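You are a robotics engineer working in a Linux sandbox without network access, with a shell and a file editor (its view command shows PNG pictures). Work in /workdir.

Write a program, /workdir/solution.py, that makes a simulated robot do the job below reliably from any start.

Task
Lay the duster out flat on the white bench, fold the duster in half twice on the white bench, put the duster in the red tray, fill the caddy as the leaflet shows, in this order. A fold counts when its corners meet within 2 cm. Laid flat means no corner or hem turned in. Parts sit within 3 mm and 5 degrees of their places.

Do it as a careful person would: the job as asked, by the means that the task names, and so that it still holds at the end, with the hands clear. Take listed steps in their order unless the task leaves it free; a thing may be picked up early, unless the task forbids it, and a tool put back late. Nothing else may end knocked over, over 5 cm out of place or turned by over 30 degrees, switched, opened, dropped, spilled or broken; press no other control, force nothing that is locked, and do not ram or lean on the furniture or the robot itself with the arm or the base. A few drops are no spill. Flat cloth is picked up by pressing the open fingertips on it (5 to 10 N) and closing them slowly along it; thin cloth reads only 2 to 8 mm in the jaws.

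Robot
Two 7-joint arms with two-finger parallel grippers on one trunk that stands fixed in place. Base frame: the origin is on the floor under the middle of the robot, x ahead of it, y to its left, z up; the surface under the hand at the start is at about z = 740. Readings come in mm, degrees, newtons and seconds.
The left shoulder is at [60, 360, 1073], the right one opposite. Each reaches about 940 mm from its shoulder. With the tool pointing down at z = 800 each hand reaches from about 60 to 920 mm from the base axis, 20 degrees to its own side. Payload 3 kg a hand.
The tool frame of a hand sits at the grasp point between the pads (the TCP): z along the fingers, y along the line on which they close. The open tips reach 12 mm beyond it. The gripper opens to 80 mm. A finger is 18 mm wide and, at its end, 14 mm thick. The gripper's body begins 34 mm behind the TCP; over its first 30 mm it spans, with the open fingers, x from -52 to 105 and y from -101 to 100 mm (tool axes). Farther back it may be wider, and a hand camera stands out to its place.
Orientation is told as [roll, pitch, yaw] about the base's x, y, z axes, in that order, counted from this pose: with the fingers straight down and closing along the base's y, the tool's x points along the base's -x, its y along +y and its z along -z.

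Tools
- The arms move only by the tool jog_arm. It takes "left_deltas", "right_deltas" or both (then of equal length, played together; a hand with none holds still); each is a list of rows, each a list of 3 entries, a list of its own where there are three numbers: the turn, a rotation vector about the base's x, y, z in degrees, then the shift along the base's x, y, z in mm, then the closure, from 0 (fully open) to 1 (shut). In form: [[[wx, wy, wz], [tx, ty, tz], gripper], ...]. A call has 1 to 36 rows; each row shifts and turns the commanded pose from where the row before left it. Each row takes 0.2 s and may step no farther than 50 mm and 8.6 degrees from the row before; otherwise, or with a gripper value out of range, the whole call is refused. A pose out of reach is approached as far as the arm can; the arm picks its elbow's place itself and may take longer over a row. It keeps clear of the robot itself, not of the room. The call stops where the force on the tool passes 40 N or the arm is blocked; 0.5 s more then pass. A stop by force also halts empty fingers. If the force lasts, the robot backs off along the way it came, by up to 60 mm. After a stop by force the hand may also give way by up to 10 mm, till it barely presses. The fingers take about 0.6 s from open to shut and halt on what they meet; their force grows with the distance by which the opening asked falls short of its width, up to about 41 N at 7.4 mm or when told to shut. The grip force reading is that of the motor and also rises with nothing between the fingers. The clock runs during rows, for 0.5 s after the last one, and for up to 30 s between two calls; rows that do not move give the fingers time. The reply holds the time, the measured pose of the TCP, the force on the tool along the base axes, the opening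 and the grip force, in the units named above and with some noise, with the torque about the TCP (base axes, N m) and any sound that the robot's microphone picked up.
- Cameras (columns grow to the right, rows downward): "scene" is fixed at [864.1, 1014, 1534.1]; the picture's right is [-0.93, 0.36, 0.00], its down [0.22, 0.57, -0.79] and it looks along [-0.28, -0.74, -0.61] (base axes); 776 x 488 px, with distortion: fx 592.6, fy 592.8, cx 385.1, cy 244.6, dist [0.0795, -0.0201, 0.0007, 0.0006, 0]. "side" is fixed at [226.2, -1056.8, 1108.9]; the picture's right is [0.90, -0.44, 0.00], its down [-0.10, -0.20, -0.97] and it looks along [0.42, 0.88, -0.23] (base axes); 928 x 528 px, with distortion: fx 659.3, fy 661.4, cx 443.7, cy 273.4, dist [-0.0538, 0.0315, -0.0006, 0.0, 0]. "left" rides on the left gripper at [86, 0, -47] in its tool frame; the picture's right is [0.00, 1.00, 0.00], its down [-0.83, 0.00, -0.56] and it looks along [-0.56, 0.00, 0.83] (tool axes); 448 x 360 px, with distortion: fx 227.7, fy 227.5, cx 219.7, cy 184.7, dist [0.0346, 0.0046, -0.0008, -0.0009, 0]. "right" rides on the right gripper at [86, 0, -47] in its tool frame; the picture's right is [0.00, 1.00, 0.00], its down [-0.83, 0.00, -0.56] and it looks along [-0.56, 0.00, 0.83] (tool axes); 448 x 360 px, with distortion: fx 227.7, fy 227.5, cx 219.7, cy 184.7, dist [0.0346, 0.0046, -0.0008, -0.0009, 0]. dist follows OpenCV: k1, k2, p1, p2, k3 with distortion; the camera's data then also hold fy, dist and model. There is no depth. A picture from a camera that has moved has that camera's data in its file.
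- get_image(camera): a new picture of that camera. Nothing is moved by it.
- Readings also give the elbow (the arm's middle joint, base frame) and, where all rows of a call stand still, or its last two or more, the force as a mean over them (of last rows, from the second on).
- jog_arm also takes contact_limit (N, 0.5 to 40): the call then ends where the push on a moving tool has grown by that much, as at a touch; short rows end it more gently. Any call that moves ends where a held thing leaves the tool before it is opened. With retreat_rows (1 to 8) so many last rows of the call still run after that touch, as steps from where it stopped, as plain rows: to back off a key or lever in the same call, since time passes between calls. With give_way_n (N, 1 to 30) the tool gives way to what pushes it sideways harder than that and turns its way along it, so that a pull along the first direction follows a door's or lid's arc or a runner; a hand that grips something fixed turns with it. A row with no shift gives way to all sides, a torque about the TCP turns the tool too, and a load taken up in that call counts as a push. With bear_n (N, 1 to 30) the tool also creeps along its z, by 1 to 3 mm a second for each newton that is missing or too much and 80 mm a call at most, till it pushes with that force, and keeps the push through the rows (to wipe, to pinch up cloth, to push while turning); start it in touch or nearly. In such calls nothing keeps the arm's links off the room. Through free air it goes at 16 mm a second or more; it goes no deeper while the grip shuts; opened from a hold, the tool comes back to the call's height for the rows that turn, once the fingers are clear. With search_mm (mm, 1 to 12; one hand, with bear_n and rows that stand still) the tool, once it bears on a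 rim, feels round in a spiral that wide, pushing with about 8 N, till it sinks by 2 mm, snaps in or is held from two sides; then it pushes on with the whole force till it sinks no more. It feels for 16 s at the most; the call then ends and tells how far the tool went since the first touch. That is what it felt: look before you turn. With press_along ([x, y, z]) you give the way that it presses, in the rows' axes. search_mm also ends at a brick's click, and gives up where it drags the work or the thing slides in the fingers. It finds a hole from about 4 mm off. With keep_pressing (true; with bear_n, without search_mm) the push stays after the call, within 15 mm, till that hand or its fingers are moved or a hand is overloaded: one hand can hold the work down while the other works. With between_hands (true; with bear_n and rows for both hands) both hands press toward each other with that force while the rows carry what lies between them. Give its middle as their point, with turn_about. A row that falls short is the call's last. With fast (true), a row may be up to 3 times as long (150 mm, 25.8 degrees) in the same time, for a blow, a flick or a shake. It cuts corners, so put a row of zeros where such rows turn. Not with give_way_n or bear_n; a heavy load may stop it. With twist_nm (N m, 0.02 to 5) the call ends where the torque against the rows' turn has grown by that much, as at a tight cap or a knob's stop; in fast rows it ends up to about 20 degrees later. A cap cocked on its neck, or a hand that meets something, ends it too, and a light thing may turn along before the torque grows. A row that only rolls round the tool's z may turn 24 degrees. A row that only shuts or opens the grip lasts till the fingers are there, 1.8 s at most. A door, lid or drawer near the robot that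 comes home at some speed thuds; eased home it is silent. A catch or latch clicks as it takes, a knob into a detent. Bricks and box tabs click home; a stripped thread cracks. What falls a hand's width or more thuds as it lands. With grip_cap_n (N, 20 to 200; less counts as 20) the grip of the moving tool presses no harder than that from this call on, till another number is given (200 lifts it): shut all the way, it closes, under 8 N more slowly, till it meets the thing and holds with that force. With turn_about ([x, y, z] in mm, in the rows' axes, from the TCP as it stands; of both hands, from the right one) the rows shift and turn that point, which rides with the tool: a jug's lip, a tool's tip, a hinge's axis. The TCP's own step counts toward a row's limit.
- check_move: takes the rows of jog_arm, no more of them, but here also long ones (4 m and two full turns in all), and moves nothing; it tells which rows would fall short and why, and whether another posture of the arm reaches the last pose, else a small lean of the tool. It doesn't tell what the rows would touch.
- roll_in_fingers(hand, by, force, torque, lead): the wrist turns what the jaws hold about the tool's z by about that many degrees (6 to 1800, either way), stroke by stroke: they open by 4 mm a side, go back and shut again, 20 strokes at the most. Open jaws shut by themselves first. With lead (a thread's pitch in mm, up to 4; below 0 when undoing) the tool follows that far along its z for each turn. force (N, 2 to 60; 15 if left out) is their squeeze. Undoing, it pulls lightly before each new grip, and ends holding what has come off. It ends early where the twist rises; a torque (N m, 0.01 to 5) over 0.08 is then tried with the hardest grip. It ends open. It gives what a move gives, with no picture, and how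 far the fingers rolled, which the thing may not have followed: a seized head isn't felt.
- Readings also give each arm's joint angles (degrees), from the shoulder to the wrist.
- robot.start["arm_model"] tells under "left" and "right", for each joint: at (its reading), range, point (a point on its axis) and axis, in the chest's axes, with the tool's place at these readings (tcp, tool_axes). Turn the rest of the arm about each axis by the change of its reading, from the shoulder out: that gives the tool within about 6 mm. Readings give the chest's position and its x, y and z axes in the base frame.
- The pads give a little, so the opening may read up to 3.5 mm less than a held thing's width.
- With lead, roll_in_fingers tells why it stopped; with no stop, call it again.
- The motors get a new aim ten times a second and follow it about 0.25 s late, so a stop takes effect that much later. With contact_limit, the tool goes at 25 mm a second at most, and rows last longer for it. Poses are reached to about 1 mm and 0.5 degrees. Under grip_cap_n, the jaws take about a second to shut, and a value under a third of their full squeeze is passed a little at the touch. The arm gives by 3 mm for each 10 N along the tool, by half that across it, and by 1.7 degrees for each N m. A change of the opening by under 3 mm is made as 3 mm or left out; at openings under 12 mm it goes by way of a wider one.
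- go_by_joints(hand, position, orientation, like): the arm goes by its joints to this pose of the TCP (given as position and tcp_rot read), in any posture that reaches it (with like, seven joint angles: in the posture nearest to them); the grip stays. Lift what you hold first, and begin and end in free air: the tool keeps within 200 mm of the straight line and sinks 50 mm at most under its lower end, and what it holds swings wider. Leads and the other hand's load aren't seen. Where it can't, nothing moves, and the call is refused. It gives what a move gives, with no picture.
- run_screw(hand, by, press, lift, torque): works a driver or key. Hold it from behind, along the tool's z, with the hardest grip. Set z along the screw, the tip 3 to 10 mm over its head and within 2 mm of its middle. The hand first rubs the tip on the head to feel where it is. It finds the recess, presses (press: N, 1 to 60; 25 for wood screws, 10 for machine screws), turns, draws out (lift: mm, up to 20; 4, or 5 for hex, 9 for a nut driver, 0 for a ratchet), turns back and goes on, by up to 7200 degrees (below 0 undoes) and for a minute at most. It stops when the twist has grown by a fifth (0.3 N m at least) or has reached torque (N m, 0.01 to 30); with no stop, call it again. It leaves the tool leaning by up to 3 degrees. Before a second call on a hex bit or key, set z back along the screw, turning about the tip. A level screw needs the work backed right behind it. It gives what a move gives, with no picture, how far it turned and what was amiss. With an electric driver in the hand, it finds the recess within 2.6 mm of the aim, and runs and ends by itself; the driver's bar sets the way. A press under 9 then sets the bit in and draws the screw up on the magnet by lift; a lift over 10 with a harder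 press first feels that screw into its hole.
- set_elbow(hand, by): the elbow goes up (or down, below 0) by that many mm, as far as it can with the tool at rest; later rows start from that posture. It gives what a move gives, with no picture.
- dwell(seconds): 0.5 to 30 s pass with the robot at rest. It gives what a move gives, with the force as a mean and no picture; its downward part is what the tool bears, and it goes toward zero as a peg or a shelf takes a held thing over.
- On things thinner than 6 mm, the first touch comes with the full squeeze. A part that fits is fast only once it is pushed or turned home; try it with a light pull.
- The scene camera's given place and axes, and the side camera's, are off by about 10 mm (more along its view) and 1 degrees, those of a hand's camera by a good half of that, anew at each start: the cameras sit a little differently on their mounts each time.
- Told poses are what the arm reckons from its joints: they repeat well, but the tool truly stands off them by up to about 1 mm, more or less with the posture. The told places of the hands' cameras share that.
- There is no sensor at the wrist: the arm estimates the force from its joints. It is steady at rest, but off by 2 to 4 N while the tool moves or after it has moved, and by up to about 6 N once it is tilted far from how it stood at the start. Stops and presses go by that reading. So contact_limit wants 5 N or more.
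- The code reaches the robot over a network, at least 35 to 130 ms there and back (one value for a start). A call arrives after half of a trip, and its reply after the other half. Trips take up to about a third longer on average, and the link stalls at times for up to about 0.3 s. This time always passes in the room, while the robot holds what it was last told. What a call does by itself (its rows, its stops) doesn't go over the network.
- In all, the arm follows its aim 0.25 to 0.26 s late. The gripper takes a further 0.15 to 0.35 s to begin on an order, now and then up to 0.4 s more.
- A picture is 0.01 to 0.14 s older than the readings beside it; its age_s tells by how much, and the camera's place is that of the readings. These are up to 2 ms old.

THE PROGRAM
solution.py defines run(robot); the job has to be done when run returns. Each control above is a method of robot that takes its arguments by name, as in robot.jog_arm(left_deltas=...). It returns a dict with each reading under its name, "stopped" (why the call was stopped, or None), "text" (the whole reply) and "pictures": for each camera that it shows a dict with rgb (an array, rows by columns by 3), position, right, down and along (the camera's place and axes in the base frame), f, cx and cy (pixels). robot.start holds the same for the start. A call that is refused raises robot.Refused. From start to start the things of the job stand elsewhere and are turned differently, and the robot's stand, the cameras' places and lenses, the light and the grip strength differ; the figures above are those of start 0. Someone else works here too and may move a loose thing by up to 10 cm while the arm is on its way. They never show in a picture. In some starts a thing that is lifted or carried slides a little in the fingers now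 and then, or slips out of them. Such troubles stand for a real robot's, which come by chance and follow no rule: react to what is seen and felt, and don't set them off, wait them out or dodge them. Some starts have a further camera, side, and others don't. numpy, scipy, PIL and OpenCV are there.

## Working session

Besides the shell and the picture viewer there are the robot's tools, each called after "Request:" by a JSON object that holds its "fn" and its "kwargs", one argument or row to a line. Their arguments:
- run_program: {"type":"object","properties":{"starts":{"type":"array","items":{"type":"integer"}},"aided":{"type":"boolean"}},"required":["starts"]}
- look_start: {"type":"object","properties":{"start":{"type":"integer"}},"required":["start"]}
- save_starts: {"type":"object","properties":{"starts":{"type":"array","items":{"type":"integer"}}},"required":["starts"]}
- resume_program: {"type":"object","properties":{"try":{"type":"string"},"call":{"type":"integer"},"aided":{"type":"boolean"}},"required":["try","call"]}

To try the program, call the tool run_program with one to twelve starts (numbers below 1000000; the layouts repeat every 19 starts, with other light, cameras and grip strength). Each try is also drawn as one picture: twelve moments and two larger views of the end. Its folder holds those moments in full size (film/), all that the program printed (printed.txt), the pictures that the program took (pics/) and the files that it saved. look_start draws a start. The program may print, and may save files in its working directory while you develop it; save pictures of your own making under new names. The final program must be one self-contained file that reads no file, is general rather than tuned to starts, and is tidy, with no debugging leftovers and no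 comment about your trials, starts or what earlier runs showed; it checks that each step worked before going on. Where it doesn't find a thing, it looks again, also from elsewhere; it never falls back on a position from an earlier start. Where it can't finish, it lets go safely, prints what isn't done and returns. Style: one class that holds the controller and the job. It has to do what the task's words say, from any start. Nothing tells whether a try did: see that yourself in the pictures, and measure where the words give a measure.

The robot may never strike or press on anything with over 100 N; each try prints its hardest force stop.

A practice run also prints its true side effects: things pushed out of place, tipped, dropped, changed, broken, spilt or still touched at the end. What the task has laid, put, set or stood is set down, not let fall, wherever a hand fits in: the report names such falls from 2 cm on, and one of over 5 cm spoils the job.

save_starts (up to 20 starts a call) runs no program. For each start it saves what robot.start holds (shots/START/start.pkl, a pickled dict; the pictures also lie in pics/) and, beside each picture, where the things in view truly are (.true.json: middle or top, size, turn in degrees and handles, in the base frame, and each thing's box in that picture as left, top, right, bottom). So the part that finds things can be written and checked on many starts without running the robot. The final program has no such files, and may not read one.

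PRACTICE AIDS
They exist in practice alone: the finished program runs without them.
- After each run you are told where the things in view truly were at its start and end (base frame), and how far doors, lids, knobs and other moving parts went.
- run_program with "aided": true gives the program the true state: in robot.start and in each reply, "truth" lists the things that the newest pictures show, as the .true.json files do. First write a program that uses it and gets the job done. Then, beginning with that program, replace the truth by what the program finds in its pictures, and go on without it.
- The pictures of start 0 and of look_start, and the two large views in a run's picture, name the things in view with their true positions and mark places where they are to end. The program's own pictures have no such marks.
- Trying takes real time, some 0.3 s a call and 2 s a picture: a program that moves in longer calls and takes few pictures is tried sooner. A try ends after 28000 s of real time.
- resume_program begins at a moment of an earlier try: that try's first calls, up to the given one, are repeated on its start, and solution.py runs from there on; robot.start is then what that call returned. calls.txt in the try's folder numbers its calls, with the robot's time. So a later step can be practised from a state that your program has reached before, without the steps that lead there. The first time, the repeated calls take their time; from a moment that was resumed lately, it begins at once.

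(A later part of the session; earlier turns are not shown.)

```bash
cd /workdir; cat src/c_see.py src/d_survey.py
```

```text
    # ---------------------------------------------------------------- cameras

    def picture(self, camera):
        shot = self.robot.get_image(camera=camera)['pictures'][camera]
        view = {'camera': camera, 'rgb': np.asarray(shot['rgb']), 'place': np.array(shot['position'], float),
                'axes': np.column_stack([shot['right'], shot['down'], shot['along']]),
                'focal': np.array([shot['f'], shot.get('fy', shot['f'])]), 'centre': np.array([shot['cx'], shot['cy']]),
                'dist': np.array(shot.get('dist', np.zeros(5)), float)}
        return self.toned(view)

    def toned(self, view):
        """Adds each pixel's tone against the bench, whose shading is fitted as a smooth field."""
        soft = cv2.GaussianBlur(view['rgb'].astype(np.float32), (0, 0), 0.7) + 4
        rows, columns = np.indices(soft.shape[:2])
        x, y = columns / soft.shape[1] - 0.5, rows / soft.shape[0] - 0.5
        terms = np.stack([np.ones_like(x), x, y, x * x, x * y, y * y], -1)
        u, v = columns[:CLEAR_ROWS:6, ::6].ravel(), rows[:CLEAR_ROWS:6, ::6].ravel()
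        ground, light, basis = self.on_level(view, np.column_stack([u, v]), BENCH), np.log(soft[v, u]), terms[v, u]
        grey = np.ptp(light, axis=1) < 0.3
        likely = grey & (ground[:, 0] > 250) & (ground[:, 0] < 950) & (np.abs(ground[:, 1]) < 620)
        likely = likely if likely.sum() > 50 else np.ones_like(grey)
        keep = likely & (light.mean(1) > np.percentile(light[likely].mean(1), 75) - 0.25)
        for _ in range(3):
            field = np.linalg.solve(basis[keep].T @ basis[keep] + np.diag([1e-6] + [0.3] * 5), basis[keep].T @ light[keep])
            keep = likely & (np.abs(light - basis @ field).max(1) < 0.15)
        red, green, blue = np.moveaxis(soft / np.exp(terms @ field), -1, 0)
        total = red + green + blue
        tones = np.stack([np.log(total / 3), (red - green) / total, ((red + green) / 2 - blue) / total], -1)
        return dict(view, soft=soft, tones=tones.astype(np.float32))

    def lens(self, view, mount=None):
        """The camera's place and axes, corrected by what is known of its mount."""
        mount = self.mount[view['camera']] if mount is None else mount
        return view['place'] + view['axes'] @ mount[:3], view['axes'] @ spin(mount[3:])

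    def project(self, view, points, mount=None):
        place, axes = self.lens(view, mount)
        local = (np.asarray(points, float) - place) @ axes
        depth = np.maximum(local[..., 2], 1e-3)
        x, y = np.clip(local[..., 0] / depth, -3, 3), np.clip(local[..., 1] / depth, -3, 3)
        k1, k2, p1, p2, k3 = view['dist']
        r2 = np.minimum(x * x + y * y, 2.5)
        radial = 1 + r2 * (k1 + r2 * (k2 + r2 * k3))
        return np.stack([x * radial + 2 * p1 * x * y + p2 * (r2 + 2 * x * x),
                         y * radial + p1 * (r2 + 2 * y * y) + 2 * p2 * x * y], -1) * view['focal'] + view['centre']

    def on_level(self, view, pixels, z):
        """Where the lines of sight through these pixels meet the level z."""
        (fx, fy), (cx, cy) = view['focal'], view['centre']
        flat = cv2.undistortPoints(np.asarray(pixels, float).reshape(-1, 1, 2), np.array([[fx, 0, cx], [0, fy, cy], [0, 0, 1]]), view['dist'])
        place, axes = self.lens(view)
        lines = np.column_stack([flat[:, 0], np.ones(len(flat))]) @ axes.T
        return place + lines * ((z - place[2]) / np.minimum(lines[:, 2], -1e-3))[:, None]

    def tones_at(self, view, points):
        """The tones seen at these points, and which of them lie in the picture clear of the fingers."""
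        u, v = np.moveaxis(np.rint(self.project(view, points)).astype(int), -1, 0)
        seen = (u >= 0) & (u < view['rgb'].shape[1]) & (v >= 0) & (v < CLEAR_ROWS)
        return view['tones'][v * seen, u * seen], seen

    @staticmethod
    def aim(target, out, distance, slant=0.0):
        """The hand pose whose camera sees `target` clear of the fingers, from `slant` degrees toward `out`."""
        turn = facing(out, slant - 24)
        toward = spin(slant * np.cross(UP, unit(at(out, 0)))) @ UP
        return target + toward * distance - turn @ CAMERA, turn

    # ---------------------------------------------------------------- finding things

    @staticmethod
    def yellow(view):
        """For each pixel, the share of it that is duster."""
        red, green, blue = np.moveaxis(cv2.GaussianBlur(view['rgb'].astype(np.float32), (0, 0), 0.8), -1, 0)
        chroma = np.minimum(red, green) - blue
        sure = (chroma > 0.17 * (red + green + blue) + 6) & (green > 0.68 * red) & (green < 1.15 * red)
        sure = cv2.erode(sure.astype(np.uint8), np.ones((3, 3), np.uint8)).astype(np.float32)
        weight = cv2.blur(sure, (9, 9))
        level = cv2.blur(chroma * sure, (9, 9)) / np.maximum(weight, 1e-4)
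        return np.where(weight > 0.02, np.maximum(np.clip(chroma / np.maximum(level, 1), 0, 1), sure), 0).astype(np.float32)

    @staticmethod
    def red(view):
        return view['tones'][..., 1] * 2.5

    def patch(self, view, colour, height):
        """The outline of the largest patch of a colour on the bench, counter-clockwise with a point every 2 mm."""
        fine = cv2.resize(colour(view), None, fx=3, fy=3, interpolation=cv2.INTER_CUBIC)
        best, most, (low, high) = None, 7000.0, self.bench_area(0)
        for contour in cv2.findContours((fine > 0.5).astype(np.uint8), cv2.RETR_EXTERNAL, cv2.CHAIN_APPROX_NONE)[0]:
            if len(contour) > 200:
                points = self.on_level(view, (contour[:, 0] - 1.0) / 3, BENCH + height)[:, :2]
                size = cv2.contourArea(points.astype(np.float32))
                if size > most and np.all((low < points.mean(0)) & (points.mean(0) < high)):
                    best, most = points, size
        return None if best is None else evenly(np.mean([np.roll(best, k, 0) for k in range(-3, 4)], 0), 2.0)

    def likeness(self, views, marks, poses):
        """How well the marks match the pictures at each of these poses, from 0 to 1."""
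        cos, sin = np.cos(np.radians(poses[:, 2:])), np.sin(np.radians(poses[:, 2:]))
        points, normals = (np.stack([cos * m[:, 0] - sin * m[:, 1], sin * m[:, 0] + cos * m[:, 1], 0 * cos + m[:, 2]], -1) for m in (marks, marks[:, 3:]))
        points += np.column_stack([poses[:, :2], np.full(len(poses), BENCH)])[:, None]
        colour = np.hypot(marks[:, 7], marks[:, 8])
        spread = np.column_stack([0.07 + 0.28 * np.abs(marks[:, 6]) + colour, 0.016 + 0.27 * np.abs(marks[:, 7:9])])
        weight = np.maximum(marks[:, 9], 0) * (1 + 30 * colour)
        total, cover = 0.0, 0.15 * len(views)
        for view in views:
            tones, seen = self.tones_at(view, points)
            match = np.exp(-0.5 * (((tones - marks[:, 6:9]) / spread) ** 2).sum(-1)) * seen
            front = (normals * unit(self.lens(view)[0] - points)).sum(-1)
            own = weight * np.maximum(front - 0.15, 0)
            ring = (marks[:, 9] < 0) & (front < 0.15)
            share = (own * seen).sum(1) / (own.sum(1) + 1e-9)
            total = total + (own * match).sum(1) / (own.sum(1) + 1e-9) - 0.8 * share * (ring * match).sum(1) / (ring.sum(1) + 1e-9)
            cover = cover + share
        return total / cover

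    def search(self, views, thing, low, high, step, taken=None):
        """The best pose of a thing in a region, away from the points `taken`, with its likeness."""
        cells = np.stack(np.meshgrid(np.arange(low[0], high[0], step), np.arange(low[1], high[1], step), [thing['yaws'][len(thing['yaws']) // 2]]), -1).reshape(-1, 3)
        if taken is not None:
            cells = cells[cKDTree(taken[:, :2]).query(cells[:, :2], distance_upper_bound=20)[0] > 16]
        if not len(cells):
            return np.r_[low[:2], 0], 0.0
        cells = cells[np.argsort(-self.likeness(views, thing['key'], cells))[:250 if step < 10 else 700]]
        poses = np.array([(x, y, yaw) for x, y, _ in cells for yaw in thing['yaws']], float)
        turning = len(thing['yaws']) > 1
        moves = np.array([(x, y, yaw) for x in (-step, 0, step) for y in (-step, 0, step) for yaw in ((-12, 0, 12) if turning else (0,))])
        for scale in (0.5, 0.3, 0.15):
            poses = (poses[np.argsort(-self.likeness(views, thing['marks'], poses))[:6], None] + moves * scale).reshape(-1, 3)
        scores = self.likeness(views, thing['marks'], poses)
        return poses[np.argmax(scores)], scores.max()

    def edges(self, view, thing, pose, reach):
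        """Points on the thing's rim as seen, their outward directions, and the brightness steps found next to them."""
        hull = thing['hull']
        pixels = self.project(view, posed(hull, pose))
        ring = cv2.convexHull(pixels.astype(np.float32), returnPoints=False)[:, 0]
        points, normals = [], []
        for a, b in zip(ring, np.roll(ring, -1)):
            step = pixels[b] - pixels[a]
            count = int(np.clip(np.linalg.norm(step) / 3, 1, 60))
            trim = 0.06 if count > 4 else 0.0
            points += [hull[a] + (hull[b] - hull[a]) * (trim + (1 - 2 * trim) * (k + 0.5) / count) for k in range(count)]
            normals += [unit([step[1], -step[0]])] * count
        points, normals = np.array(points), np.array(normals)
        spots = self.project(view, posed(points, pose))
        offsets = np.arange(-reach - 1, reach + 1.1, 0.5)
        probes = (spots[:, None] + normals[:, None] * offsets[:, None]).astype(np.float32)
        colours = cv2.remap(view['soft'], probes[..., 0], probes[..., 1], cv2.INTER_LINEAR)
        slope = (colours[:, 4:] - colours[:, :-4]).sum(2)
        marks = thing['marks'][thing['marks'][:, 9] > 0]
        if marks[0, 6] > 0:
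            slope *= np.where(points[:, 2] > thing['height'] - 1, -1, 1)[:, None] if thing['upright'] else 1
        peak = np.clip(np.argmax(slope * np.exp(-(offsets[2:-2] / reach) ** 2 / 2), 1), 1, slope.shape[1] - 2)
        before, top, after = (slope[np.arange(len(peak)), peak + k] for k in (-1, 0, 1))
        shift = offsets[2 + peak] + 0.25 * np.clip((after - before) / np.maximum(2 * top - before - after, 1e-3), -2, 2)
        keep = (top > 22) & (spots > 3).all(1) & (spots[:, 0] < view['rgb'].shape[1] - 4) & (spots[:, 1] < CLEAR_ROWS + 8)
        return points[keep], normals[keep], (spots + normals * shift[:, None])[keep]

    def settle(self, views, thing, pose, reaches=(5, 3, 2), hand=None):
        """Fits the thing's rim to the pictures, and a hand's camera mount with it; also tells each view's agreement."""
        values = np.r_[pose, 0.0, self.mount[hand] if hand else []]
        for reach in reaches:
            found = [self.edges(view, thing, values[:3], reach) for view in views]

            def misfits(x):
                return [((self.project(view, posed(points, x), x[4:] if hand else None) - steps) * normals).sum(1) + x[3]
                        for view, (points, normals, steps) in zip(views, found)]

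            def misfit(x):
                return np.concatenate(misfits(x) + [(x[:3] - pose) * 0.01, x[3:4] * 2, x[4:] * np.array([0.04] * 3 + [0.5] * 3)[:len(x) - 4]])

            values = least_squares(misfit, values, loss='cauchy', f_scale=reach / 5).x
            if hand:
                self.mount[hand] = values[4:]
        return values[:3], np.array([np.mean(np.abs(m) < 0.8) if len(m) > 8 else np.nan for m in misfits(values)])

    def label_side(self, views, pose):
        """The caddy's pose, turned so that its dark pockets lie where they should."""
        rims = np.array([at(POCKETS[name], RIM) + ray(a) * PARTS[name]['girth'] * 0.42
                         for name in PARTS if PARTS[name]['round'] for a in range(0, 360, 20)])

        def lightness(candidate):
            return np.mean(np.concatenate([tones[seen, 0] for tones, seen in (self.tones_at(v, posed(rims, candidate)) for v in views)]))

        return min((pose, pose + [0, 0, 180]), key=lightness)

    def bench_edge(self, views, start, way):
        """How far the bench's top reaches from `start` along `way`."""
        runs = np.arange(0.0, 500.0, 4.0)
        points = at(start, BENCH) + runs[:, None, None] * way + np.linspace(-110, 110, 12)[:, None] * np.cross(UP, way)
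        dark, count = 0, 0
        for view in views:
            tones, seen = self.tones_at(view, points)
            dark = dark + (seen & (tones[..., 0] < -0.4) & (np.abs(tones[..., 2]) < 0.06) & (tones[..., 1] < 0.06)).sum(1)
            count = count + seen.sum(1)
        ends = np.flatnonzero((dark > 0.55 * count) | (count == 0))
        return runs[ends[0] if len(ends) else -1] - 10


    # ---------------------------------------------------------------- the survey

    def look(self, **aims):
        """Takes each named hand to its (target, side, distance, slant) and returns the hands' pictures in turn."""
        self.move({h: [self.risen(h, 980), self.aim(at(spot, BENCH), ray(out), distance, slant) + (0.0,)]
                   for h, (spot, out, distance, slant) in aims.items()}, rest=1)
        return [self.picture(h) for h in aims]

    def bench_area(self, margin):
        """The lowest and highest x and y on the bench, less a margin; generous while its edges aren't known."""
        if self.right_edge is None:
            return (300, -650), (960, 650)
        low = np.array([self.near_edge, self.right_edge])
        return low + margin, low + (BENCH_DEPTH - margin, BENCH_WIDTH - margin)

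    def hunt_caddy(self, views):
        """The caddy's rough pose, from these pictures or from further ones."""
        latest = views
        for spot in ((520, 300), (620, 100), (620, 480), (450, 480), (450, 50), None):
            pose, score = self.search(latest, CADDY, *self.bench_area(60), 16)
            self.note('hunt', pose.round(), round(score, 2))
            if score > 0.38:
                return pose
            if spot is not None:
                latest = [self.look(left=(spot, out, 520, 10))[0] for out in (180, 120)]
                views += latest
        raise GiveUp('the caddy was not found')

    def part_stations(self):
        x = self.near_edge + 150
        return [((x, 140), 130, 400, 15), ((x, 440), 200, 400, 15), ((x + 70, 280), 180, 500, 0)]

    def caddy_stations(self, caddy):
        return [(caddy, 260, 340, 10), (caddy - 80 * AHEAD, 90, 390, 20), (caddy, 10, 370, 0)]

    def fit_caddy(self, views, pose, hand=None):
        pose = self.search(views, CADDY, pose - 40, pose + 41, 10)[0]
        pose, agreement = self.settle(views, CADDY, pose, (12, 6, 3, 2), hand)
        self.things['caddy'] = CADDY, self.label_side(views, pose)
        self.note('caddy', pose.round(1), agreement.round(2), self.mount['left'].round(1))

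    def survey(self):
        """Finds everything on the bench and works out how the hands' cameras truly sit."""
        self.move({h: self.risen(h, 1100) for h in HANDS})
        left, _ = self.look(left=((520, 280), 180, 500, 0), right=((540, -330), 180, 500, 0))
        tray, right = self.see_tray((540, -330), 500.0)
        left, right = [left], [right]

        def look_on(*stations):
            for pair in zip(*stations):
                for views, view in zip((left, right), self.look(**dict(zip(HANDS, pair)))):
                    views.append(view)

        self.near_edge = tray[0] - self.bench_edge(right, tray, -AHEAD)
        look_on(self.part_stations(), [(tray - 170 * ACROSS, 180, 420, 0), (tray + 210 * ACROSS, 180, 440, 0)])
        self.right_edge = tray[1] - self.bench_edge(right, tray, -ACROSS)
        caddy = self.hunt_caddy(left)
        look_on(self.caddy_stations(caddy), [(tray, 180, 300, 0), (tray + 40 * ACROSS, 330, 400, 5), (tray, 270, 330, 10)])
        self.fit_caddy(left, caddy, 'left')
        tray, agreement = self.settle(right, TRAY, tray, (12, 6, 3, 2), 'right')
        self.things['tray'] = TRAY, tray
        self.near_edge = tray[0] - self.bench_edge(right, tray, -AHEAD)
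        self.right_edge = tray[1] - self.bench_edge(right, tray, -ACROSS)
        self.note('tray', tray.round(1), agreement.round(2), self.mount['right'].round(1), 'edges', round(self.near_edge), round(self.right_edge))
        pose, score = self.search(left, LEAFLET, (self.near_edge + 300, -150), (self.near_edge + BENCH_DEPTH, 600), 8)
        if score > 0.3:
            self.things['leaflet'] = LEAFLET, pose
        heap = self.patch(right[2], self.yellow, 2.0)
        heap = self.see_duster(np.array([self.near_edge + 250, 0, 0])) if heap is None else heap
        self.find_parts(left, list(PARTS), heap)
        return heap

    def blanked(self, view, heap):
        """The picture with the heaped duster painted over, since its colour is near the brush's."""
        bulk = np.vstack([heap[::8] + BENCH * UP, heap[::8] * 0.8 + heap.mean(0) * 0.2 + (BENCH + 55) * UP])
        cover = cv2.convexHull(self.project(view, bulk).astype(np.int32))
        return dict(view, tones=cv2.fillConvexPoly(view['tones'].copy(), cover, (0, 0, 0)))

    def find_parts(self, views, names, heap=None):
        """Finds these parts, the clearest first; one that is faint or may have fallen is looked at from close by."""
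        for name in names:
            self.things.pop(name, None)

        def best(name, pictures):
            if name == 'brush' and heap is not None:
                pictures = [self.blanked(view, heap) for view in pictures]
            low, high = self.bench_area(8)
            return max(((thing,) + self.search(pictures, thing, low + (0, 300), high - (150, 0), 6, self.skins())
                        for thing in [UPRIGHT[name]] + LYING[name] * (self.misses[name] > 0)), key=lambda find: find[2])

        found = {name: best(name, views) for name in names}
        for name in sorted(names, key=lambda n: -found[n][2]):
            thing, pose, score = found[name]
            if np.linalg.norm(self.skins()[:, :2] - pose[:2], axis=1).min() < 14:
                thing, pose, score = best(name, views)
            seen = views
            for spot in [pose] + [(self.near_edge + x, y) for x, y in ((150, 140), (150, 440), (200, -100))]:
                if score > 0.3 and (seen is not views or not self.misses[name]):
                    break
                seen = [self.look(left=(spot, out, 330, 22))[0] for out in (150, 260)]
                thing, pose, score = best(name, seen)
            self.note('part', name, thing['upright'], pose.round(), round(found[name][2], 2), round(score, 2), self.probe(name, pose))
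            if score > 0.25:
                self.things[name] = thing, self.settle(seen, thing, pose)[0]

    # ---------------------------------------------------------------- the tray

    def see_tray(self, near=None, distance=400.0):
        """Looks down on the tray, from elsewhere too if it isn't at `near`; returns its pose and the picture."""
        near = self.things['tray'][1] if near is None else near
        others = [(560, -330), (820, -450), (560, -50), (450, -480)]
        for tries in range(8):
            view = self.look(right=(near, 180, distance, np.clip((near[0] - 620) / 9, 0, 36)))[0]
            outline = self.patch(view, self.red, TRAY['height'])
            if outline is None:
                near, distance = others[tries % len(others)], 500.0
                continue
            near, sides, yaw = cv2.minAreaRect(outline[:, :2].astype(np.float32))
            self.note('see_tray', np.round(near), np.round(sides), round(yaw))
            if np.abs(np.subtract(sides, TRAY['girth'])).max() < 28:
                pose = self.settle([view], TRAY, np.r_[near, wrap(yaw, 90)], (8, 4, 2))[0]
                self.things['tray'] = TRAY, pose
                self.note('tray', pose.round(1), self.probe('tray', pose))
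                return pose, view
            distance = 500.0
        raise GiveUp('the red tray was not found')

    def slide_tray(self, goal):
        """Takes the tray by its rim and slides it to `goal`, in stages if no one hold reaches."""
        for _ in range(6):
            tray = self.see_tray()[0]
            if gap(tray, goal) < 16:
                return
            holds = []
            for side in range(0, 360, 90):
                outward = ray(tray[2] + side)
                place = at(tray, BENCH + 21) + outward * 121
                turn = facing(self.out_for('right', place, outward))
                for share in np.arange(1, 0.2, -0.1):
                    travel = at(goal[:2] - tray[:2], 0) * share
                    if all(300 < gap(p, SHOULDER['right']) < 778 for p in (place, place + travel)):
                        holds.append((share + 0.2 * abs(unit(travel) @ outward), place, turn, travel))
                        break
            for _, place, turn, travel in sorted(holds, key=lambda hold: -hold[0]):
                down = [(at(place, 900), turn, 0.72), (at(place, BENCH + 46),)]
                along = [(place + travel + UP,)]
                if not self.reachable({'right': down + along}):
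                    continue
                if self.move({'right': down}) and self.move({'right': (place,)}, 6, contact_limit=8):
                    self.jaws({'right': 0})
                    if 1.5 < self.width('right') < 9:
                        self.tray_home = tray if self.tray_home is None else self.tray_home
                        self.move({'right': along}, 30)
                        self.things['tray'] = TRAY, tray + at(self.place('right') - place, 0)
                    self.jaws({'right': 20})
                self.shift({'right': 60 * UP})
                break
        raise GiveUp('the tray could not be slid to its place')
```

```bash
cd /workdir; cat src/e_shape.py src/g_caddy.py src/h_main.py
```

```text
    # ---------------------------------------------------------------- the duster's shape

    def see_duster(self, near, distance=470.0, height=2.0):
        """Looks down on the duster, from elsewhere too if it isn't at `near`, and returns its outline."""
        self.move({h: self.risen(h, 900) for h in HANDS})
        for hand in HANDS:
            self.unwind(hand)
        others = [np.array([self.near_edge + x, y, 0]) for x, y in ((200, -300), (250, -20), (350, -400), (250, -150))]
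        for tries in range(7):
            self.move({'left': REST['left'] + (0.0,), 'right': self.aim(at(near, BENCH), -AHEAD, distance) + (0.0,)}, rest=1)
            self.view = self.picture('right')
            outline = self.patch(self.view, self.yellow, height)
            if outline is None:
                near, distance = others[tries % len(others)], 520.0
                continue
            low, high = outline.min(0), outline.max(0)
            if tries > 3 or (max(near[0] - low[0], high[0] - near[0]) < 0.52 * distance and gap((low + high) / 2, near) < 130):
                return outline
            near, distance = np.clip((low + high) / 2, (420, -520, 0), (720, 40, 0)), max(distance, high[0] - low[0] + 40)
        raise GiveUp('the duster was not found on the bench')

    @staticmethod
    def spread(outline):
        """The share of the duster's full area that an outline covers."""
        return cv2.contourArea(outline[:, :2].astype(np.float32)) / SIDE ** 2

    @staticmethod
    def depth_in(outline, point):
        return cv2.pointPolygonTest(outline[:, :2].astype(np.float32), (float(point[0]), float(point[1])), True)

    @staticmethod
    def straight(outline, index, way, limit, slack):
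        """How far the outline runs straight from a point, in which direction and through where."""
        points = outline[(index + way * np.arange(3, int(limit / 2) + 1)) % len(outline)]
        count = 12
        while count < len(points):
            along = unit(points[count] - points[0])
            if np.abs(np.cross(points[:count] - points[0], along)[:, 2]).max() > slack:
                break
            count += 1
        count = max(12, count - 3)
        along = np.linalg.svd(points[:count] - points[:count].mean(0), full_matrices=False)[2][0]
        return 2.0 * (count + 2), along * np.sign(along @ (points[count - 1] - points[0])), points[:count].mean(0)

    def corners(self, outline):
        """The outline's pointed places, each with its two edges."""
        back, on = np.roll(outline, 12, 0) - outline, np.roll(outline, -12, 0) - outline
        opening = np.degrees(np.arctan2(np.cross(on, back)[:, 2], (on * back).sum(1))) % 360
        found = []
        for index in np.flatnonzero(opening < 135):
            if opening[index] > opening[(index + np.arange(-10, 11)) % len(outline)].min():
                continue
            (run0, edge0, mean0), (run1, edge1, mean1) = (self.straight(outline, index, way, 110, 5) for way in (-1, 1))
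            angle = (heading(edge0) - heading(edge1)) % 360
            tip = outline[index]
            if 30 < angle < 140:
                cross = mean0 + edge0 * np.cross(mean1 - mean0, edge1)[2] / np.cross(edge0, edge1)[2]
                tip = cross if gap(cross, tip) < 9 else tip
            found.append({'index': index, 'tip': tip, 'back': edge0, 'on': edge1, 'angle': angle, 'run': min(run0, run1),
                          'blunt': gap(tip, outline[index])})
        return found

    @staticmethod
    def frame(outline):
        """The four corners, a long side first, of the quadrangle that an outline follows; None if it follows none."""
        box = np.column_stack([cv2.boxPoints(cv2.minAreaRect(outline[:, :2].astype(np.float32))), np.zeros(4)])
        box = box if np.cross(box[1] - box[0], box[2] - box[1])[2] > 0 else box[::-1]
        for _ in range(2):
            lines = []
            for a, b in zip(box, np.roll(box, -1, 0)):
                run, off = (outline - a) @ unit(b - a), np.cross(unit(b - a), outline - a)[:, 2]
                points = outline[(run > 12) & (run < gap(a, b) - 12) & (np.abs(off) < 25)]
                if len(points) < 20:
                    return None
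                lines.append((points.mean(0), np.linalg.svd(points - points.mean(0), full_matrices=False)[2][0]))
            box = np.array([m + e * np.cross(n - m, f)[2] / np.cross(e, f)[2] for (m, e), (n, f) in zip(lines[-1:] + lines[:-1], lines)])
        return box if gap(box[0], box[1]) > gap(box[1], box[2]) else np.roll(box, 1, 0)

    def flaws(self, outline, box, folds):
        """By how much each side of the box is too long, and by how much the outline misses each of its corners."""
        off = np.abs([self.depth_in(box, point) for point in outline])
        apart = np.linalg.norm(outline[:, None] - box, axis=2)
        dents = np.array([max(apart[:, k].min(), off[apart.argmin(1) == k].max(initial=0)) for k in range(4)])
        return np.linalg.norm(box - np.roll(box, -1, 0), axis=1) - SIZES[folds] * 2, dents

    def creases(self, outline, height):
        """The area of dark lines, cast by turned hems and loose layers, well inside the outline in the latest picture."""
        low, size = outline.min(0)[:2], np.ptp(outline, axis=0).astype(int) + 1
        x, y = np.meshgrid(low[0] + np.arange(size[0]), low[1] + np.arange(size[1]))
        pixels = self.project(self.view, np.stack([x, y, np.full_like(x, BENCH + height)], -1)).astype(np.float32)
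        light = np.log(cv2.remap(self.view['soft'][..., :2].sum(2), pixels, None, cv2.INTER_LINEAR, borderMode=cv2.BORDER_REPLICATE))
        inside = cv2.fillPoly(np.zeros(light.shape, np.uint8), [np.rint(outline[:, :2] - low).astype(np.int32)], 1)
        depth = cv2.distanceTransform(np.pad(inside, 1), cv2.DIST_L2, 3)[1:-1, 1:-1]
        weight = (depth > 4).astype(np.float32)
        fine, coarse = (cv2.GaussianBlur(light * weight, (0, 0), s) / (cv2.GaussianBlur(weight, (0, 0), s) + 1e-6) for s in (1.5, 7))
        return int(np.sum((fine - coarse < -0.045) & (depth > 11)))

    # ---------------------------------------------------------------- filling the caddy

    def pocket(self, name):
        caddy = self.things['caddy'][1]
        return np.r_[posed(at(POCKETS[name], 0), caddy)[:2], caddy[2]]

    def see_parts(self, loose):
        """Looks over the caddy and the parts afresh; returns those that aren't in their pockets."""
        views = [self.look(left=station)[0] for station in self.part_stations()]
        caddy = self.hunt_caddy(views)
        views += [self.look(left=station)[0] for station in self.caddy_stations(caddy)]
        self.fit_caddy(views, caddy)
        seated = {name: self.likeness(views[-3:], SEATED[name]['marks'], self.pocket(name)[None])[0] for name in PARTS}
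        self.note('seated', {n: (n not in loose, round(float(s), 2)) for n, s in seated.items()})
        loose = [name for name in PARTS if seated[name] < (0.42 if name in loose and self.misses[name] else 1 if name in loose else 0.12)]
        for name in set(PARTS) - set(loose):
            self.things[name] = SEATED[name], self.pocket(name)
        self.find_parts(views, loose)
        return loose

    def room(self, place, turn, opening, points):
        """The worth of a pose of the left hand: its clearance, less a little for a wound wrist."""
        if not self.in_range('left', place, turn):
            return -10.0
        return min(self.clearance(place, turn, opening, points, 3), 14) - max(0, self.wound('left', place, turn) - 80) / 12

    def grips(self, name):
        """Ways to take a part and set it in its pocket, the roomiest first: the hand's side at each, and its lean."""
        part, pose = self.things[name]
        points, height, pocket = self.skins(name), BENCH + part['height'] - 11, self.pocket(name)
        takes = range(0, 360, 15) if part['round'] else pose[2] + np.array([90, 270])
        puts = range(0, 360, 15) if part['round'] else pocket[2] + np.array([90, 270])
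        found = []
        for lean in (0, 10, -10, 20, -20, 28, -28):
            taking = {a: self.room(at(pose, height), facing(ray(a), lean), part['neck'] + 22, points) for a in takes}
            putting = {a: self.room(at(pocket, height + FLOOR), facing(ray(a), lean), part['neck'] + 9, points) for a in puts}
            found += [(min(taking[a], putting[b]) + (taking[a] + putting[b]) / 8 - abs(lean) / 10 - abs(wrap(a - b)) / 120, a, b, lean)
                      for a in takes for b in puts if min(taking[a], putting[b]) > 1]
        return sorted(found, reverse=True)

    def fallen_grips(self, name):
        """Ways to lift a fallen part and stand it on a free spot or, failing that, to lay it there turned to suit the hand."""
        part, pose = self.things[name]
        points, head = self.skins(name), spin(pose[2] * UP) @ part['turn'] @ UP
        opening = np.ptp(posed(part['hull'], pose) @ np.cross(UP, head)) + 22
        spots = np.array([(self.near_edge + x, y, 0) for x in range(110, 231, 30) for y in range(-60, 421, 30)], float)
        spot = spots[np.argmax(np.minimum(cKDTree(points[:, :2]).query(spots[:, :2])[0], 140) + spots[:, 1] / 100)]
        found = []
        for reach, lean, side in product((part['height'] - 14, part['height'] * 0.6), (50, 40, 20, 0, -20, -40), (1, -1)):
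            place = posed(part['origin'], pose) + head * reach
            place, turn = at(place, max(place[2], BENCH + 17)), facing(head * side, lean * side)
            taking, stands = self.room(place, turn, opening, points), lean >= 40
            for bearing in range(0, 360, 30) if stands else [225 - heading(head)]:
                put = at(spot, BENCH + reach) if stands else at(spot, place[2])
                put_turn = spin(bearing * UP) @ spin(90 * stands * np.cross(head, UP)) @ turn
                least = min(taking, self.room(put, put_turn, opening, points)) if taking > 1 else 0
                if least > 1:
                    found.append((min(least, 8) + 6 * stands + reach / 40 - abs(wrap(bearing)) / 100, place, turn, put, put_turn, opening))
        return sorted(found, key=lambda grip: -grip[0])

    def stand_up(self, grips):
        """Lifts a fallen part by the first of these grips that the arm can make, and sets it down again."""
        for _, place, turn, put, put_turn, opening in grips[:12] + grips[12::6]:
            down = [(at(place, 960), turn, 1 - opening / 80), (place + 40 * UP,)]
            over = [(at(place, 960),), (at(put, 960), put_turn), (put + 18 * UP,)]
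            if self.reachable({'left': down + [(place,)] + over}):
                break
        else:
            return
        self.note('stand_up', place.round(), turn[:, 2].round(2), put.round(), put_turn[:, 2].round(2))
        if self.move({'left': [self.risen('left', 960)] + down}) and self.move({'left': (place,)}, 6, contact_limit=8):
            self.jaws({'left': 0})
            self.note('gripped', self.width('left'))
            if self.holds('left') and not self.move({'left': over}, 25) and self.holds('left'):
                self.move({'left': [self.risen('left', 960), down[0][:2], (place + 18 * UP,)]}, 25)
            if self.holds('left'):
                self.shift({'left': -32 * UP}, step=3, contact_limit=6)
        self.jaws({'left': opening})
        self.move({'left': self.risen('left', 960)}, 20)
        self.move({'left': REST['left']})

    def headroom(self, name, start, end):
        """How high a part's foot has to be to pass over what stands between two places."""
        points = self.skins(name, 'leaflet')
        path = np.linspace(start[:2], end[:2], 40)
        near = cKDTree(path).query(points[:, :2])[0] < PARTS[name]['girth'] / 2 + 22
        return points[near, 2].max(initial=BENCH) + 18

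    def take(self, name, side, lean):
        """Looks at a part from just over it and grips it; returns the hand's place, or None."""
        part, pose = self.things[name]
        height, opening = BENCH + part['height'] - 11, part['neck'] + 22
        self.move({'left': [self.risen('left', 900), (at(pose, 910), facing(ray(side), lean), 0.0)]})
        self.move({'left': (at(pose, max(height + 62, 885)),)}, rest=1)
        views = [self.picture('left')]
        rough, score = self.search(views, part, pose - 12, pose + 12, 3)
        fine, agreement = self.settle(views, part, pose if gap(rough, pose) < 5 else rough, (8, 5, 3))
        self.note('take', name, side, lean, round(score, 2), (fine - pose).round(1), agreement.round(2), self.probe(name, fine))
        if score < 0.12:
            return None
        side += 0 if part['round'] else wrap(fine[2] - pose[2], 180)
        self.things[name] = part, fine
        if not (self.move({'left': (at(fine, height + 30), facing(ray(side), lean), 1 - opening / 80)}, 20) and
                self.move({'left': (at(fine, height),)}, 6, contact_limit=8)):
            return None
        self.jaws({'left': 0})
        self.note('gripped', self.width('left'), self.now['left_wrist_force'])
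        return self.place('left') if -6 < self.width('left') - part['neck'] < 6 else None

    def seat(self, name, side, lean):
        """Lowers the held part into its pocket, feeling for the opening if it meets the rim; tells whether it went in."""
        floor = BENCH + PARTS[name]['height'] - 11 + FLOOR
        depth = RIM - FLOOR
        if not self.move({'left': (at(self.pocket(name), floor + depth + 6), facing(ray(side), lean))}, 12, contact_limit=8, rest=2) and not self.holds('left'):
            return False
        bias = float(np.clip(self.now['left_wrist_force'][2], -5, 5))
        if not self.move({'left': (at(self.pocket(name), floor + depth - 10),)}, 2.5, contact_limit=5) and self.holds('left'):
            self.jog({'left': [[[0, 0, 0], [0, 0, 0], 1.0]] * 3}, bear_n=9 + bias, search_mm=5, press_along=[0, 0, -1])
            self.note('searched', (self.place('left') - at(self.pocket(name), floor)).round(1), self.now['text'][:200])
        if self.holds('left') and self.place('left')[2] < floor + depth - 6:
            self.move({'left': (at(self.place('left'), floor - 4),)}, 3, contact_limit=6)
        self.note('seat', name, (self.place('left') - at(self.pocket(name), floor)).round(1), self.now['left_wrist_force'], self.width('left'))
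        return self.holds('left') and self.place('left')[2] < floor + 13

    def release(self, name):
        self.jaws({'left': PARTS[name]['neck'] + 9})
        self.move({'left': [(self.place('left') + 25 * UP,), self.risen('left', 900)]}, 20)

    def next_part(self, loose):
        """The part to take next, with its grips: the first of the leaflet's present row that leaves the hand room."""
        choices = []
        for name in loose:
            grips = [] if name not in self.things else self.grips(name) if self.things[name][0]['upright'] else self.fallen_grips(name)
            if grips:
                choices.append((min(grips[0][0], 9) - 20 * (POCKETS[name][1] < 0) - 3 * self.misses[name], name, grips))
                if choices[-1][0] in (9, -11):
                    break
        return max(choices, key=lambda choice: choice[0], default=(0, None, []))[1:]

    def put_in(self, name, grips):
        """Moves one part from the bench into its pocket; tells whether that worked."""
        pose, hold = self.things[name][1], PARTS[name]['height'] - 11
        for _, take, put, lean in grips[:60:5]:
            pocket = self.pocket(name)
            level = max(self.headroom(name, pose, pocket) + hold, BENCH + hold + RIM + 30)
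            taking, putting = facing(ray(take), lean), facing(ray(put), lean)
            if self.reachable({'left': [(at(pose, 910), taking), (at(pose, BENCH + hold),), (at(pose, level),),
                                        (at(pocket, level), putting), (at(pocket, BENCH + hold),)]}):
                break
        else:
            return False
        origin = self.take(name, take, lean)
        if origin is None:
            self.jaws({'left': min(80, max(self.width('left'), PARTS[name]['neck'] + 22))})
            self.move({'left': self.risen('left', 900)}, 20)
            return False
        taking, level = self.turn('left'), max(level, 885)
        if self.move({'left': [(at(origin, level),), (at(pocket, level), putting)]}, 30, rest=1):
            caddy = self.things['caddy'][1]
            fine, agreement = self.settle([self.picture('left')], CADDY, caddy, (6, 3, 2))
            self.note('caddy', put, (fine - caddy).round(1), agreement.round(2), self.probe('caddy', fine), self.probe('pocket', name, fine))
            if agreement[0] > 0.4:
                self.things['caddy'] = CADDY, fine
                if self.seat(name, put + fine[2] - caddy[2], lean):
                    self.release(name)
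                    self.things[name] = SEATED[name], self.pocket(name)
                    return True
        if self.holds('left'):
            self.move({'left': [self.risen('left', level), (at(origin, level), taking), (origin + 16 * UP,)]}, 30)
            self.move({'left': (origin - 3 * UP,)}, 3, contact_limit=6)
        self.release(name)
        return False

    def fill_caddy(self):
        """Sets the parts in their pockets in the leaflet's order, looking everything over after a mishap and at the end."""
        self.move({'right': [self.risen('right', 950), REST['right']]})
        loose, fresh = list(PARTS), False
        while True:
            self.unwind('left')
            if not (fresh and loose):
                loose = self.see_parts(loose)
            if not loose:
                return
            hopeful = [name for name in loose if self.misses[name] < 7]
            if not hopeful:
                raise GiveUp('not in the caddy: ' + ', '.join(loose))
            name, grips = self.next_part(hopeful)
            upright = name is not None and self.things[name][0]['upright']
            fresh = upright and self.put_in(name, grips)
            if name is not None and not upright:
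                self.stand_up(grips)
            self.note('PUT', name, upright, fresh, grips[0][0] if grips else None)
            for tried in [name] if name else hopeful:
                self.misses[tried] += 0.5 if fresh else 1 if name else 2
            if fresh:
                loose.remove(name)

    # ---------------------------------------------------------------- the job

    def put_duster_away(self, near):
        """Clears room on the bench by sliding the tray aside, then flattens, folds and stows the duster."""
        self.parking = np.array([min(self.near_edge + BENCH_DEPTH - 123, 955), self.right_edge + 147, 0])
        standing = self.skins('tray', 'leaflet')
        self.zone = np.array([min(max(self.near_edge + 185, 520), self.parking[0] - 318),
                              np.clip(standing[:, 1].min() - 285, self.right_edge + 330, -220), 0])
        self.note('zone', self.zone.round(), 'parking', self.parking.round())
        self.move({'left': REST['left']})
        for _ in range(8):
            for _ in range(4):
                if self.tray_home is None or gap(self.things['tray'][1], self.parking) < 40:
                    break
                outline = self.see_duster(near)
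                if np.abs(outline - at(self.things['tray'][1], 0)).max(1).min() > 130:
                    break
                self.draw_out(outline, None)
            self.slide_tray(self.parking)
            if self.stow(self.fold_duster(near)):
                return
            near = self.zone
        raise GiveUp('the duster is not folded and in the tray')

    def stand_clear(self):
        """Sets down whatever a hand still holds and takes both hands up and away."""
        for hand in HANDS:
            if self.holds(hand):
                self.move({hand: (at(self.place(hand), TOUCH + 10),)}, 5, contact_limit=6)
                self.jaws({hand: min(80, self.width(hand) + 30)})
            self.move({hand: self.risen(hand, 980)})
        self.move({h: REST[h] + (0.0,) for h in HANDS})

    def work(self):
        steps = ['lay the duster flat, fold it twice and put it in the tray', 'fill the caddy']
        try:
            heap = self.survey()
            try:
                self.put_duster_away(heap.mean(0))
                steps.pop(0)
            finally:
                if self.tray_home is not None:
                    self.slide_tray(self.tray_home)
            self.fill_caddy()
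            print('The job is done.')
        except (GiveUp, self.robot.Refused) as reason:
            print('Not done: %s (%s).' % ('; '.join(steps), reason))
        self.stand_clear()
```

```bash
cd /workdir; cat dev.py lab.py e21.py e20.py
```

```text
import time, pickle, json, traceback
class TimeUp(Exception): pass
class Spy:
    def __init__(s, robot): s.r = robot; s.start = robot.start; s.Refused = robot.Refused; s.truth = {}; s.n = 0; s.take(robot.start); s.t0 = time.time(); s.limit = 1e9
    def take(s, rep):
        for t in rep.get('truth', []) or []: s.truth[t['name'] + ('_top' if 'top' in t else '')] = t
        return rep
    def __getattr__(s, k):
        def f(**kw):
            if time.time() - s.t0 > s.limit: raise TimeUp()
            s.n += 1
            return s.take(getattr(s.r, k)(**kw))
        return f
class Dev(Job):
    short, tilt, spare, deeper, dip, spine = (27, 24), 15.0, 2.0, 10, 1.5, 8
    arc = ((0.12, 55), (0.32, 102), (0.5, 116), (0.68, 102), (0.86, 58), (0.97, 26), (1, 14))
    stow_route, crease_limit = ((190, 820), (90, 815), (20, 795), (0, 774)), (0, 250, 400)
    def adopt(j):
        j.robot.get_image(camera='scene'); T = j.T
        B = T['white bench_top']['top']; j.near_edge, j.right_edge = B[0] - 340, B[1] - 590
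        j.things['tray'] = TRAY, np.array([min(j.near_edge + 557, 955), j.right_edge + 147, 0]); j.things['caddy'] = CADDY, j.true('caddy')
        j.tray_home = np.array([B[0] - 150, B[1] - 325, 0])
        for k in PARTS:
            if j.true(k) is not None: j.things[k] = UPRIGHT[k], j.true(k)
        key = min(MOUNTS, key=lambda m: gap(m[0], j.true('caddy')))
        j.mount = {h: np.array(m) for h, m in zip(HANDS, key[1:])}
        j.parking = j.things['tray'][1].copy()
        j.zone = np.array([min(max(j.near_edge + 185, 520), min(j.near_edge + 557, 955) - 318), np.clip(j.skins('tray')[:, 1].min() - 285, j.right_edge + 330, -220), 0])
    last = None
    def laid(self, kind, ends): pass
    def __init__(self, robot):
        self.t0 = time.time(); self.shots = []
        super().__init__(Spy(robot)); self.T = self.robot.truth
        self.rng = np.random.default_rng(int(self.place('left').sum() * 10 + self.place('right').sum() * 7))
    def note(self, *a):
        if a:
            with open('log.txt', 'a') as f: print('[%3d %5.1f|%4.0f]' % (self.robot.n, self.now['time'], time.time() - self.t0), *a, file=f)
    def picture(self, cam):
        w = super().picture(cam); v = {k: x for k, x in w.items() if k not in ('soft', 'tones')}
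        v['truth'] = json.loads(json.dumps(self.T)); v['n'] = self.robot.n; v['mount'] = self.mount[cam].copy()
        v['last'] = self.last; v['tcp'] = self.place(cam); v['turn'] = self.turn(cam); v['width'] = self.width(cam)
        with open('views.pkl', 'ab') as f: pickle.dump(v, f)
        return w
    def true(self, name):
        for k, t in self.T.items():
            if k.split()[-1] == name: return np.r_[t['centre'][:2], t.get('yaw', 0)]
    def probe(self, a=None, b=None, c=None):
        if not self.T: return ''
        if isinstance(a, str) and a == 'pocket': return 'pocket err %s' % (posed(at(POCKETS[b], 0), c) - posed(at(POCKETS[b], 0), self.true('caddy')))[:2].round(1)
        if isinstance(a, str):
            if self.true(a) is None: return ''
            e = b - self.true(a); e[2] = wrap(e[2], 90 if a == 'tray' else 180); return 'err %s' % e.round(1)
        c = np.array(self.T['duster']['own_corners'], float)
        if a is None: return 'spread %.0f %s' % (max(np.linalg.norm(p - q) for p in c for q in c), (c - c.mean(0)).round().astype(int).tolist())
        k = np.argsort(c @ a); c = c[k]
        return [((p - q if p[2] > q[2] else q - p) @ np.column_stack([np.cross(a, UP), a, UP])).round().tolist() for p, q in (c[:2], c[2:])]
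    def see_duster(self, *a, **k):
        o = super().see_duster(*a, **k); d = self.T.get('duster')
        if d: self.note('TRUE', np.array(d['own_corners'], int).tolist(), 'top', d['top_z'], 'open', d['lies_open'])
        self.vary()
        return o
    def vary(self): pass
    def survey(self):
        heap = super().survey()
        if self.T:
            B = self.T['white bench_top']['top']
            self.note('SURVEY edges', round(self.near_edge - B[0] + 340), round(self.right_edge - B[1] + 590), {k: (p - self.true(k))[:2].round(1).tolist() for k, (_, p) in self.things.items() if k != 'leaflet' and self.true(k) is not None})
        return heap
def guarded(j, limit, f):
    j.robot.limit = limit
    try: f()
    except (GiveUp, TimeUp) as e: j.note('END', repr(e))
    except Exception: j.note('CRASH', traceback.format_exc())
    else: j.note('END ok')

class Lab(Dev):
    def cs(j):
        j.robot.get_image(camera='scene'); j.robot.get_image(camera='right') if 'duster' not in j.T else None
        return np.array(j.T['duster']['own_corners'], float)
    def tell(j, what):
        c = j.cs()[j.order]
        e = np.linalg.norm(c[:, None, :2] - c[:, :2], axis=2).max()
        j.note('>>', what, 'L1', c[0].astype(int).tolist(), (c[1:] - c[0]).astype(int).tolist(), '2d %.0f 3d %.0f' % (e, np.linalg.norm(c[:, None] - c, axis=2).max()), 'top', j.T['duster']['top_z'])
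        return e
    def shape(j, near, folds):
        o = j.see_duster(near, *VIEWS[folds]); b = j.frame(o)
        if b is not None:
            s, d = j.flaws(o, b, folds); j.note('sheet', b[:, :2].round().astype(int).tolist(), s.round(), d.round(1), j.creases(o, VIEWS[folds][1]))
        return b
    def gather(j, edge, inward, depth, opening, push, dip, slide=1.0, lift=0.0, level=0.0):
        """inner finger's face `depth` inside the edge point"""
        place = at(edge + inward * (depth - opening / 2), level + (opening / 2 + 14) * math.sin(math.radians(abs(dip))) - 2.5 * (dip > 0))
        turn = tipped(facing(j.out_for('right', place, inward)), -inward, dip)
        j.press({'right': (place, turn, STILL)}, opening, push)
        n = max(3, round(opening / 8.3)); drift = inward * opening / 2 * slide + lift * UP
        j.jog({'right': [[[0, 0, 0], (drift / n * (k <= n)).tolist(), min(1.0, 1 - opening / 80 * (1 - k / n))] for k in range(1, n + 4)]})
        if j.width('right') > 5: j.jaws({'right': 0})
        j.move({'right': (j.place('right') + 20 * UP, None, 1.0)}, rest=1)
        j.note('>> gathered', depth, opening, push, dip, slide, lift, 'w', j.width('right'))
        return j.width('right')
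    def reopen(j, inward, opening, push, slide=1.0):
        """down until it presses, then open with the inner finger still"""
        here = j.place('right'); j.move({'right': (at(here, TOUCH + 14),)}, 9, rest=2)
        wanted = np.clip(j.load('right'), -5, 5) + push
        j.move({'right': (at(here, TOUCH + 5),)}, 4, rest=2)
        for _ in range(4):
            if abs(j.load('right') - wanted) < 2: break
            j.shift({'right': UP * np.clip(0.38 * (j.load('right') - wanted), -3, 2.5)}, rest=2)
        j.note('reopen at', j.place('right').round(1), round(j.load('right') - wanted + push, 1))
        n = max(3, round(opening / 10)); drift = -inward * opening / 2 * slide
        j.jog({'right': [[[0, 0, 0], (drift / n * (1 < k <= n + 1)).tolist(), 1 - opening / 80 * min(1, k / n)] for k in range(1, n + 3)]})
        j.shift({'right': 70 * UP})
    def begin(j):
        j.adopt(); c = j.cs(); k = np.argsort(-c[:, 1]); l, r = k[:2], k[2:]
        j.order = list(l[np.argsort(c[l, 2])]) + list(r[np.argsort(-c[r, 2])]); j.tell('start')
        return np.array(j.T['duster']['centre'], float) * (1, 1, 0)
    def fold2(j, half, tries, tilt, short=22):
        near_right, far_right, far_left, near_left = j.side_first(half, -ACROSS)
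        for along, depth, opening, push, dip in tries:
            start, end = near_right + unit(far_right - near_right) * along, near_left + unit(far_left - near_left) * along
            inward = unit(end - start)
            if j.gather(start, inward, depth, opening, push, dip) > 4.2: break
            j.shift({'right': -12 * UP}); j.let_go({'right': -inward * 25}); j.tell('refused')
        else:
            return None
        here, turn = j.place('right'), facing(j.out_for('right', start, inward))
        way = end - inward * (depth - 25 + short) - at(here, 0)
        j.move({'right': [(at(here + way * share, TOUCH + rise), tipped(turn, way, tilt * max(0.0, 2 * share - 1))) for share, rise in j.arc]}, 22)
        j.let_go({'right': inward * 8}, 36); j.tell('folded tilt %d' % tilt)
        return j.shape(half.mean(0) + inward * 83, 2)
    def haul(j, by, turn=None, high=868, end=774):
        here = j.place('right'); goal = at(here, 0) + by; u = unit(by); n = np.linalg.norm(by)
        route = [(at(goal - u * back, z), turn) for back, z in ((n - 20, high - 18), (170, high), (110, high - 8), (60, (high + 802) / 2), (20, 798), (0, end)) if back < n]
        j.move({'right': route}, 22)

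def go(j):
    half = j.shape(j.begin(), 1)
    p = j.fold2(half, [(45, 37, 50, 10, 4), (82, 37, 50, 10, 4), (45, 60, 80, 12, 3), (120, 37, 50, 10, 4)], 20)
    if p is None: return
    spine = j.side_first(p, -ACROSS)[:2].mean(0); inward = unit(p.mean(0) - spine)
    j.gather(spine, inward, 41, 50, 8, 0); j.tell('gathered'); j.haul(-inward * 220); j.tell('hauled')
    j.reopen(inward, 70, 5); j.tell('reopened'); j.shape(p.mean(0) - inward * 200, 2)
def run(robot):
    j = Lab(robot)
    guarded(j, 900, lambda: go(j))

LOW = ((190, 820), (90, 815), (20, 795), (0, 774))
HIGH = ((250, 850), (170, 868), (110, 860), (60, 835), (20, 798), (0, 774))
TALL = ((250, 880), (150, 905), (105, 885), (55, 835), (15, 792), (0, 772))
class Exp(Dev):
    short = (25, 22)
    def corners_now(j):
        return np.array(j.T['duster']['own_corners'], float)
    def error(j, folds):
        c = j.corners_now()[:, :2]; d = np.linalg.norm(c[:, None] - c, axis=2)
        return d.max() if folds == 2 else (d + 999 * np.eye(4)).min(1).max()
    def vary(j):
        r = j.rng
        if j.fumbles: return
        j.deeper, j.dip = int(r.choice([8, 12])), float(r.choice([0, 2]))
        j.tilt = float(r.choice([0, 15, 15]))
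        j.spine = int(r.choice([4, 12]))
        j.stow_route = [LOW, HIGH, HIGH, TALL][r.integers(4)]
        j.taut = bool(r.random() < 0.5)
    def after(j, what):
        j.robot.get_image(camera='right'); j.note(what, j.corners_now().astype(int).tolist())
    def smooth(j, *a):
        super().smooth(*a); j.after('AFTER')
    def fold(j, spots, goals, tilt, least=0.8):
        if len(spots) == 1 or not j.taut:
            j.before = j.corners_now()
            return super().fold(spots, goals, tilt, min(least, 3.6))
        def arc(hand, start):
            way = goals[hand] - at(start, 0)
            return [(at(start + way * share, TOUCH + rise), tipped(spots[hand][1], way, tilt * max(0.0, 2 * share - 1))) for share, rise in j.arc]
        arcs = {h: arc(h, spots[h][0]) for h in spots}
        if not j.unhindered(arcs) or not j.reachable({h: down + arcs[h] for h, down in j.descent(spots).items()}):
            return False
        j.note('FOLDING', len(spots), 'tilt', tilt, {h: g[:2].round().tolist() for h, g in goals.items()})
        j.before = j.corners_now()
        if j.pinch(spots, least=least):
            starts = {h: j.place(h) for h in spots}
            j.move({h: arc(h, starts[h])[:1] for h in spots}, 22, rest=2)
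            span, out = gap(j.place('left'), j.place('right')), unit(at(j.place('left') - j.place('right'), 0))
            f0 = [j.now[h + '_wrist_force'] for h in HANDS]
            j.shift({'left': out * 14, 'right': -out * 14}, step=2, contact_limit=5)
            more = gap(j.place('left'), j.place('right')) - span
            j.note('TAUT', round(more, 1), f0, [j.now[h + '_wrist_force'] for h in HANDS])
            for h, s in zip(HANDS, (1, -1)):
                goals[h] = goals[h] + out * s * max(0, more - 3) / 2; starts[h] = starts[h] + out * s * max(0, more - 3) / 2
            if j.move({h: arc(h, starts[h])[1:] for h in spots}, 22) and all(j.holds(h) for h in spots):
                j.let_go({h: unit(drift) * 8 for h, (_, _, drift) in spots.items()}, 36)
            else:
                j.set_down()
        return True
    def nudge(j, corner, middle, by):
        place = at(corner, 0) + unit(at(middle - corner, 0)) * 38
        push = float(j.rng.choice([3, 6]))
        spots = {'right': (place, facing(j.out_for('right', place, ACROSS)), STILL)}
        if j.workable('right', *spots['right'][:2], 0) and j.reachable(j.descent(spots, 0)):
            j.note('nudge', corner.round(), by[:2].round(), push)
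            if j.press(spots, 0, push): j.shift({'right': at(by, 0)}, step=4, rest=1)
            j.shift({'right': 60 * UP}); j.after('NUDGED')
    def tidy(j, near, folds, level=0.0):
        outline, box = super().tidy(near, folds, level)
        if not folds: return outline, box
        e = j.error(folds); j.note('VERDICT', folds, level, box is not None, 'true %.0f' % e, 'fumbles', j.fumbles)
        if 11 < e < 45 and not j.fumbles and j.frame(outline) is not None:
            c, b = j.corners_now(), getattr(j, 'before', None); done = False
            if folds == 1:
                moved = np.argsort(np.linalg.norm(c - b, axis=1))
                for k in moved[2:]:
                    o = min(moved[:2], key=lambda m: gap(c[m], c[k]))
                    if gap(c[o], c[k]) > 11: j.nudge(c[k], outline.mean(0), c[o] - c[k]); done = True
            elif not level:
                moved = np.argsort(np.linalg.norm(c - b, axis=1)); by = c[moved[:2]].mean(0) - c[moved[2:]].mean(0)
                if gap(by, STILL) > 9: j.nudge(c[moved[2:]].mean(0), outline.mean(0), by); done = True
            if done:
                distance, height = VIEWS[folds]
                outline = j.see_duster(outline.mean(0), distance, height + level); box = j.frame(outline)
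                if box is not None:
                    sides, dents = j.flaws(outline, box, folds)
                    j.note('sheet', box[:, :2].round().astype(int).tolist(), 'folds', folds, 'round', 9, sides.round(), dents.round(1), 'creases', j.creases(outline, height + level))
                e = j.error(folds); j.note('VERDICT', folds, level, 'nudged', 'true %.0f' % e)
        return outline, j.frame(outline) if e < (27, 34)[folds - 1] else None
    def stow(j, packet):
        j.note('STOWED', super().stow(packet))
        return False
def run(robot):
    j = Exp(robot)
    guarded(j, 3500, lambda: j.put_duster_away(j.survey().mean(0)))
```

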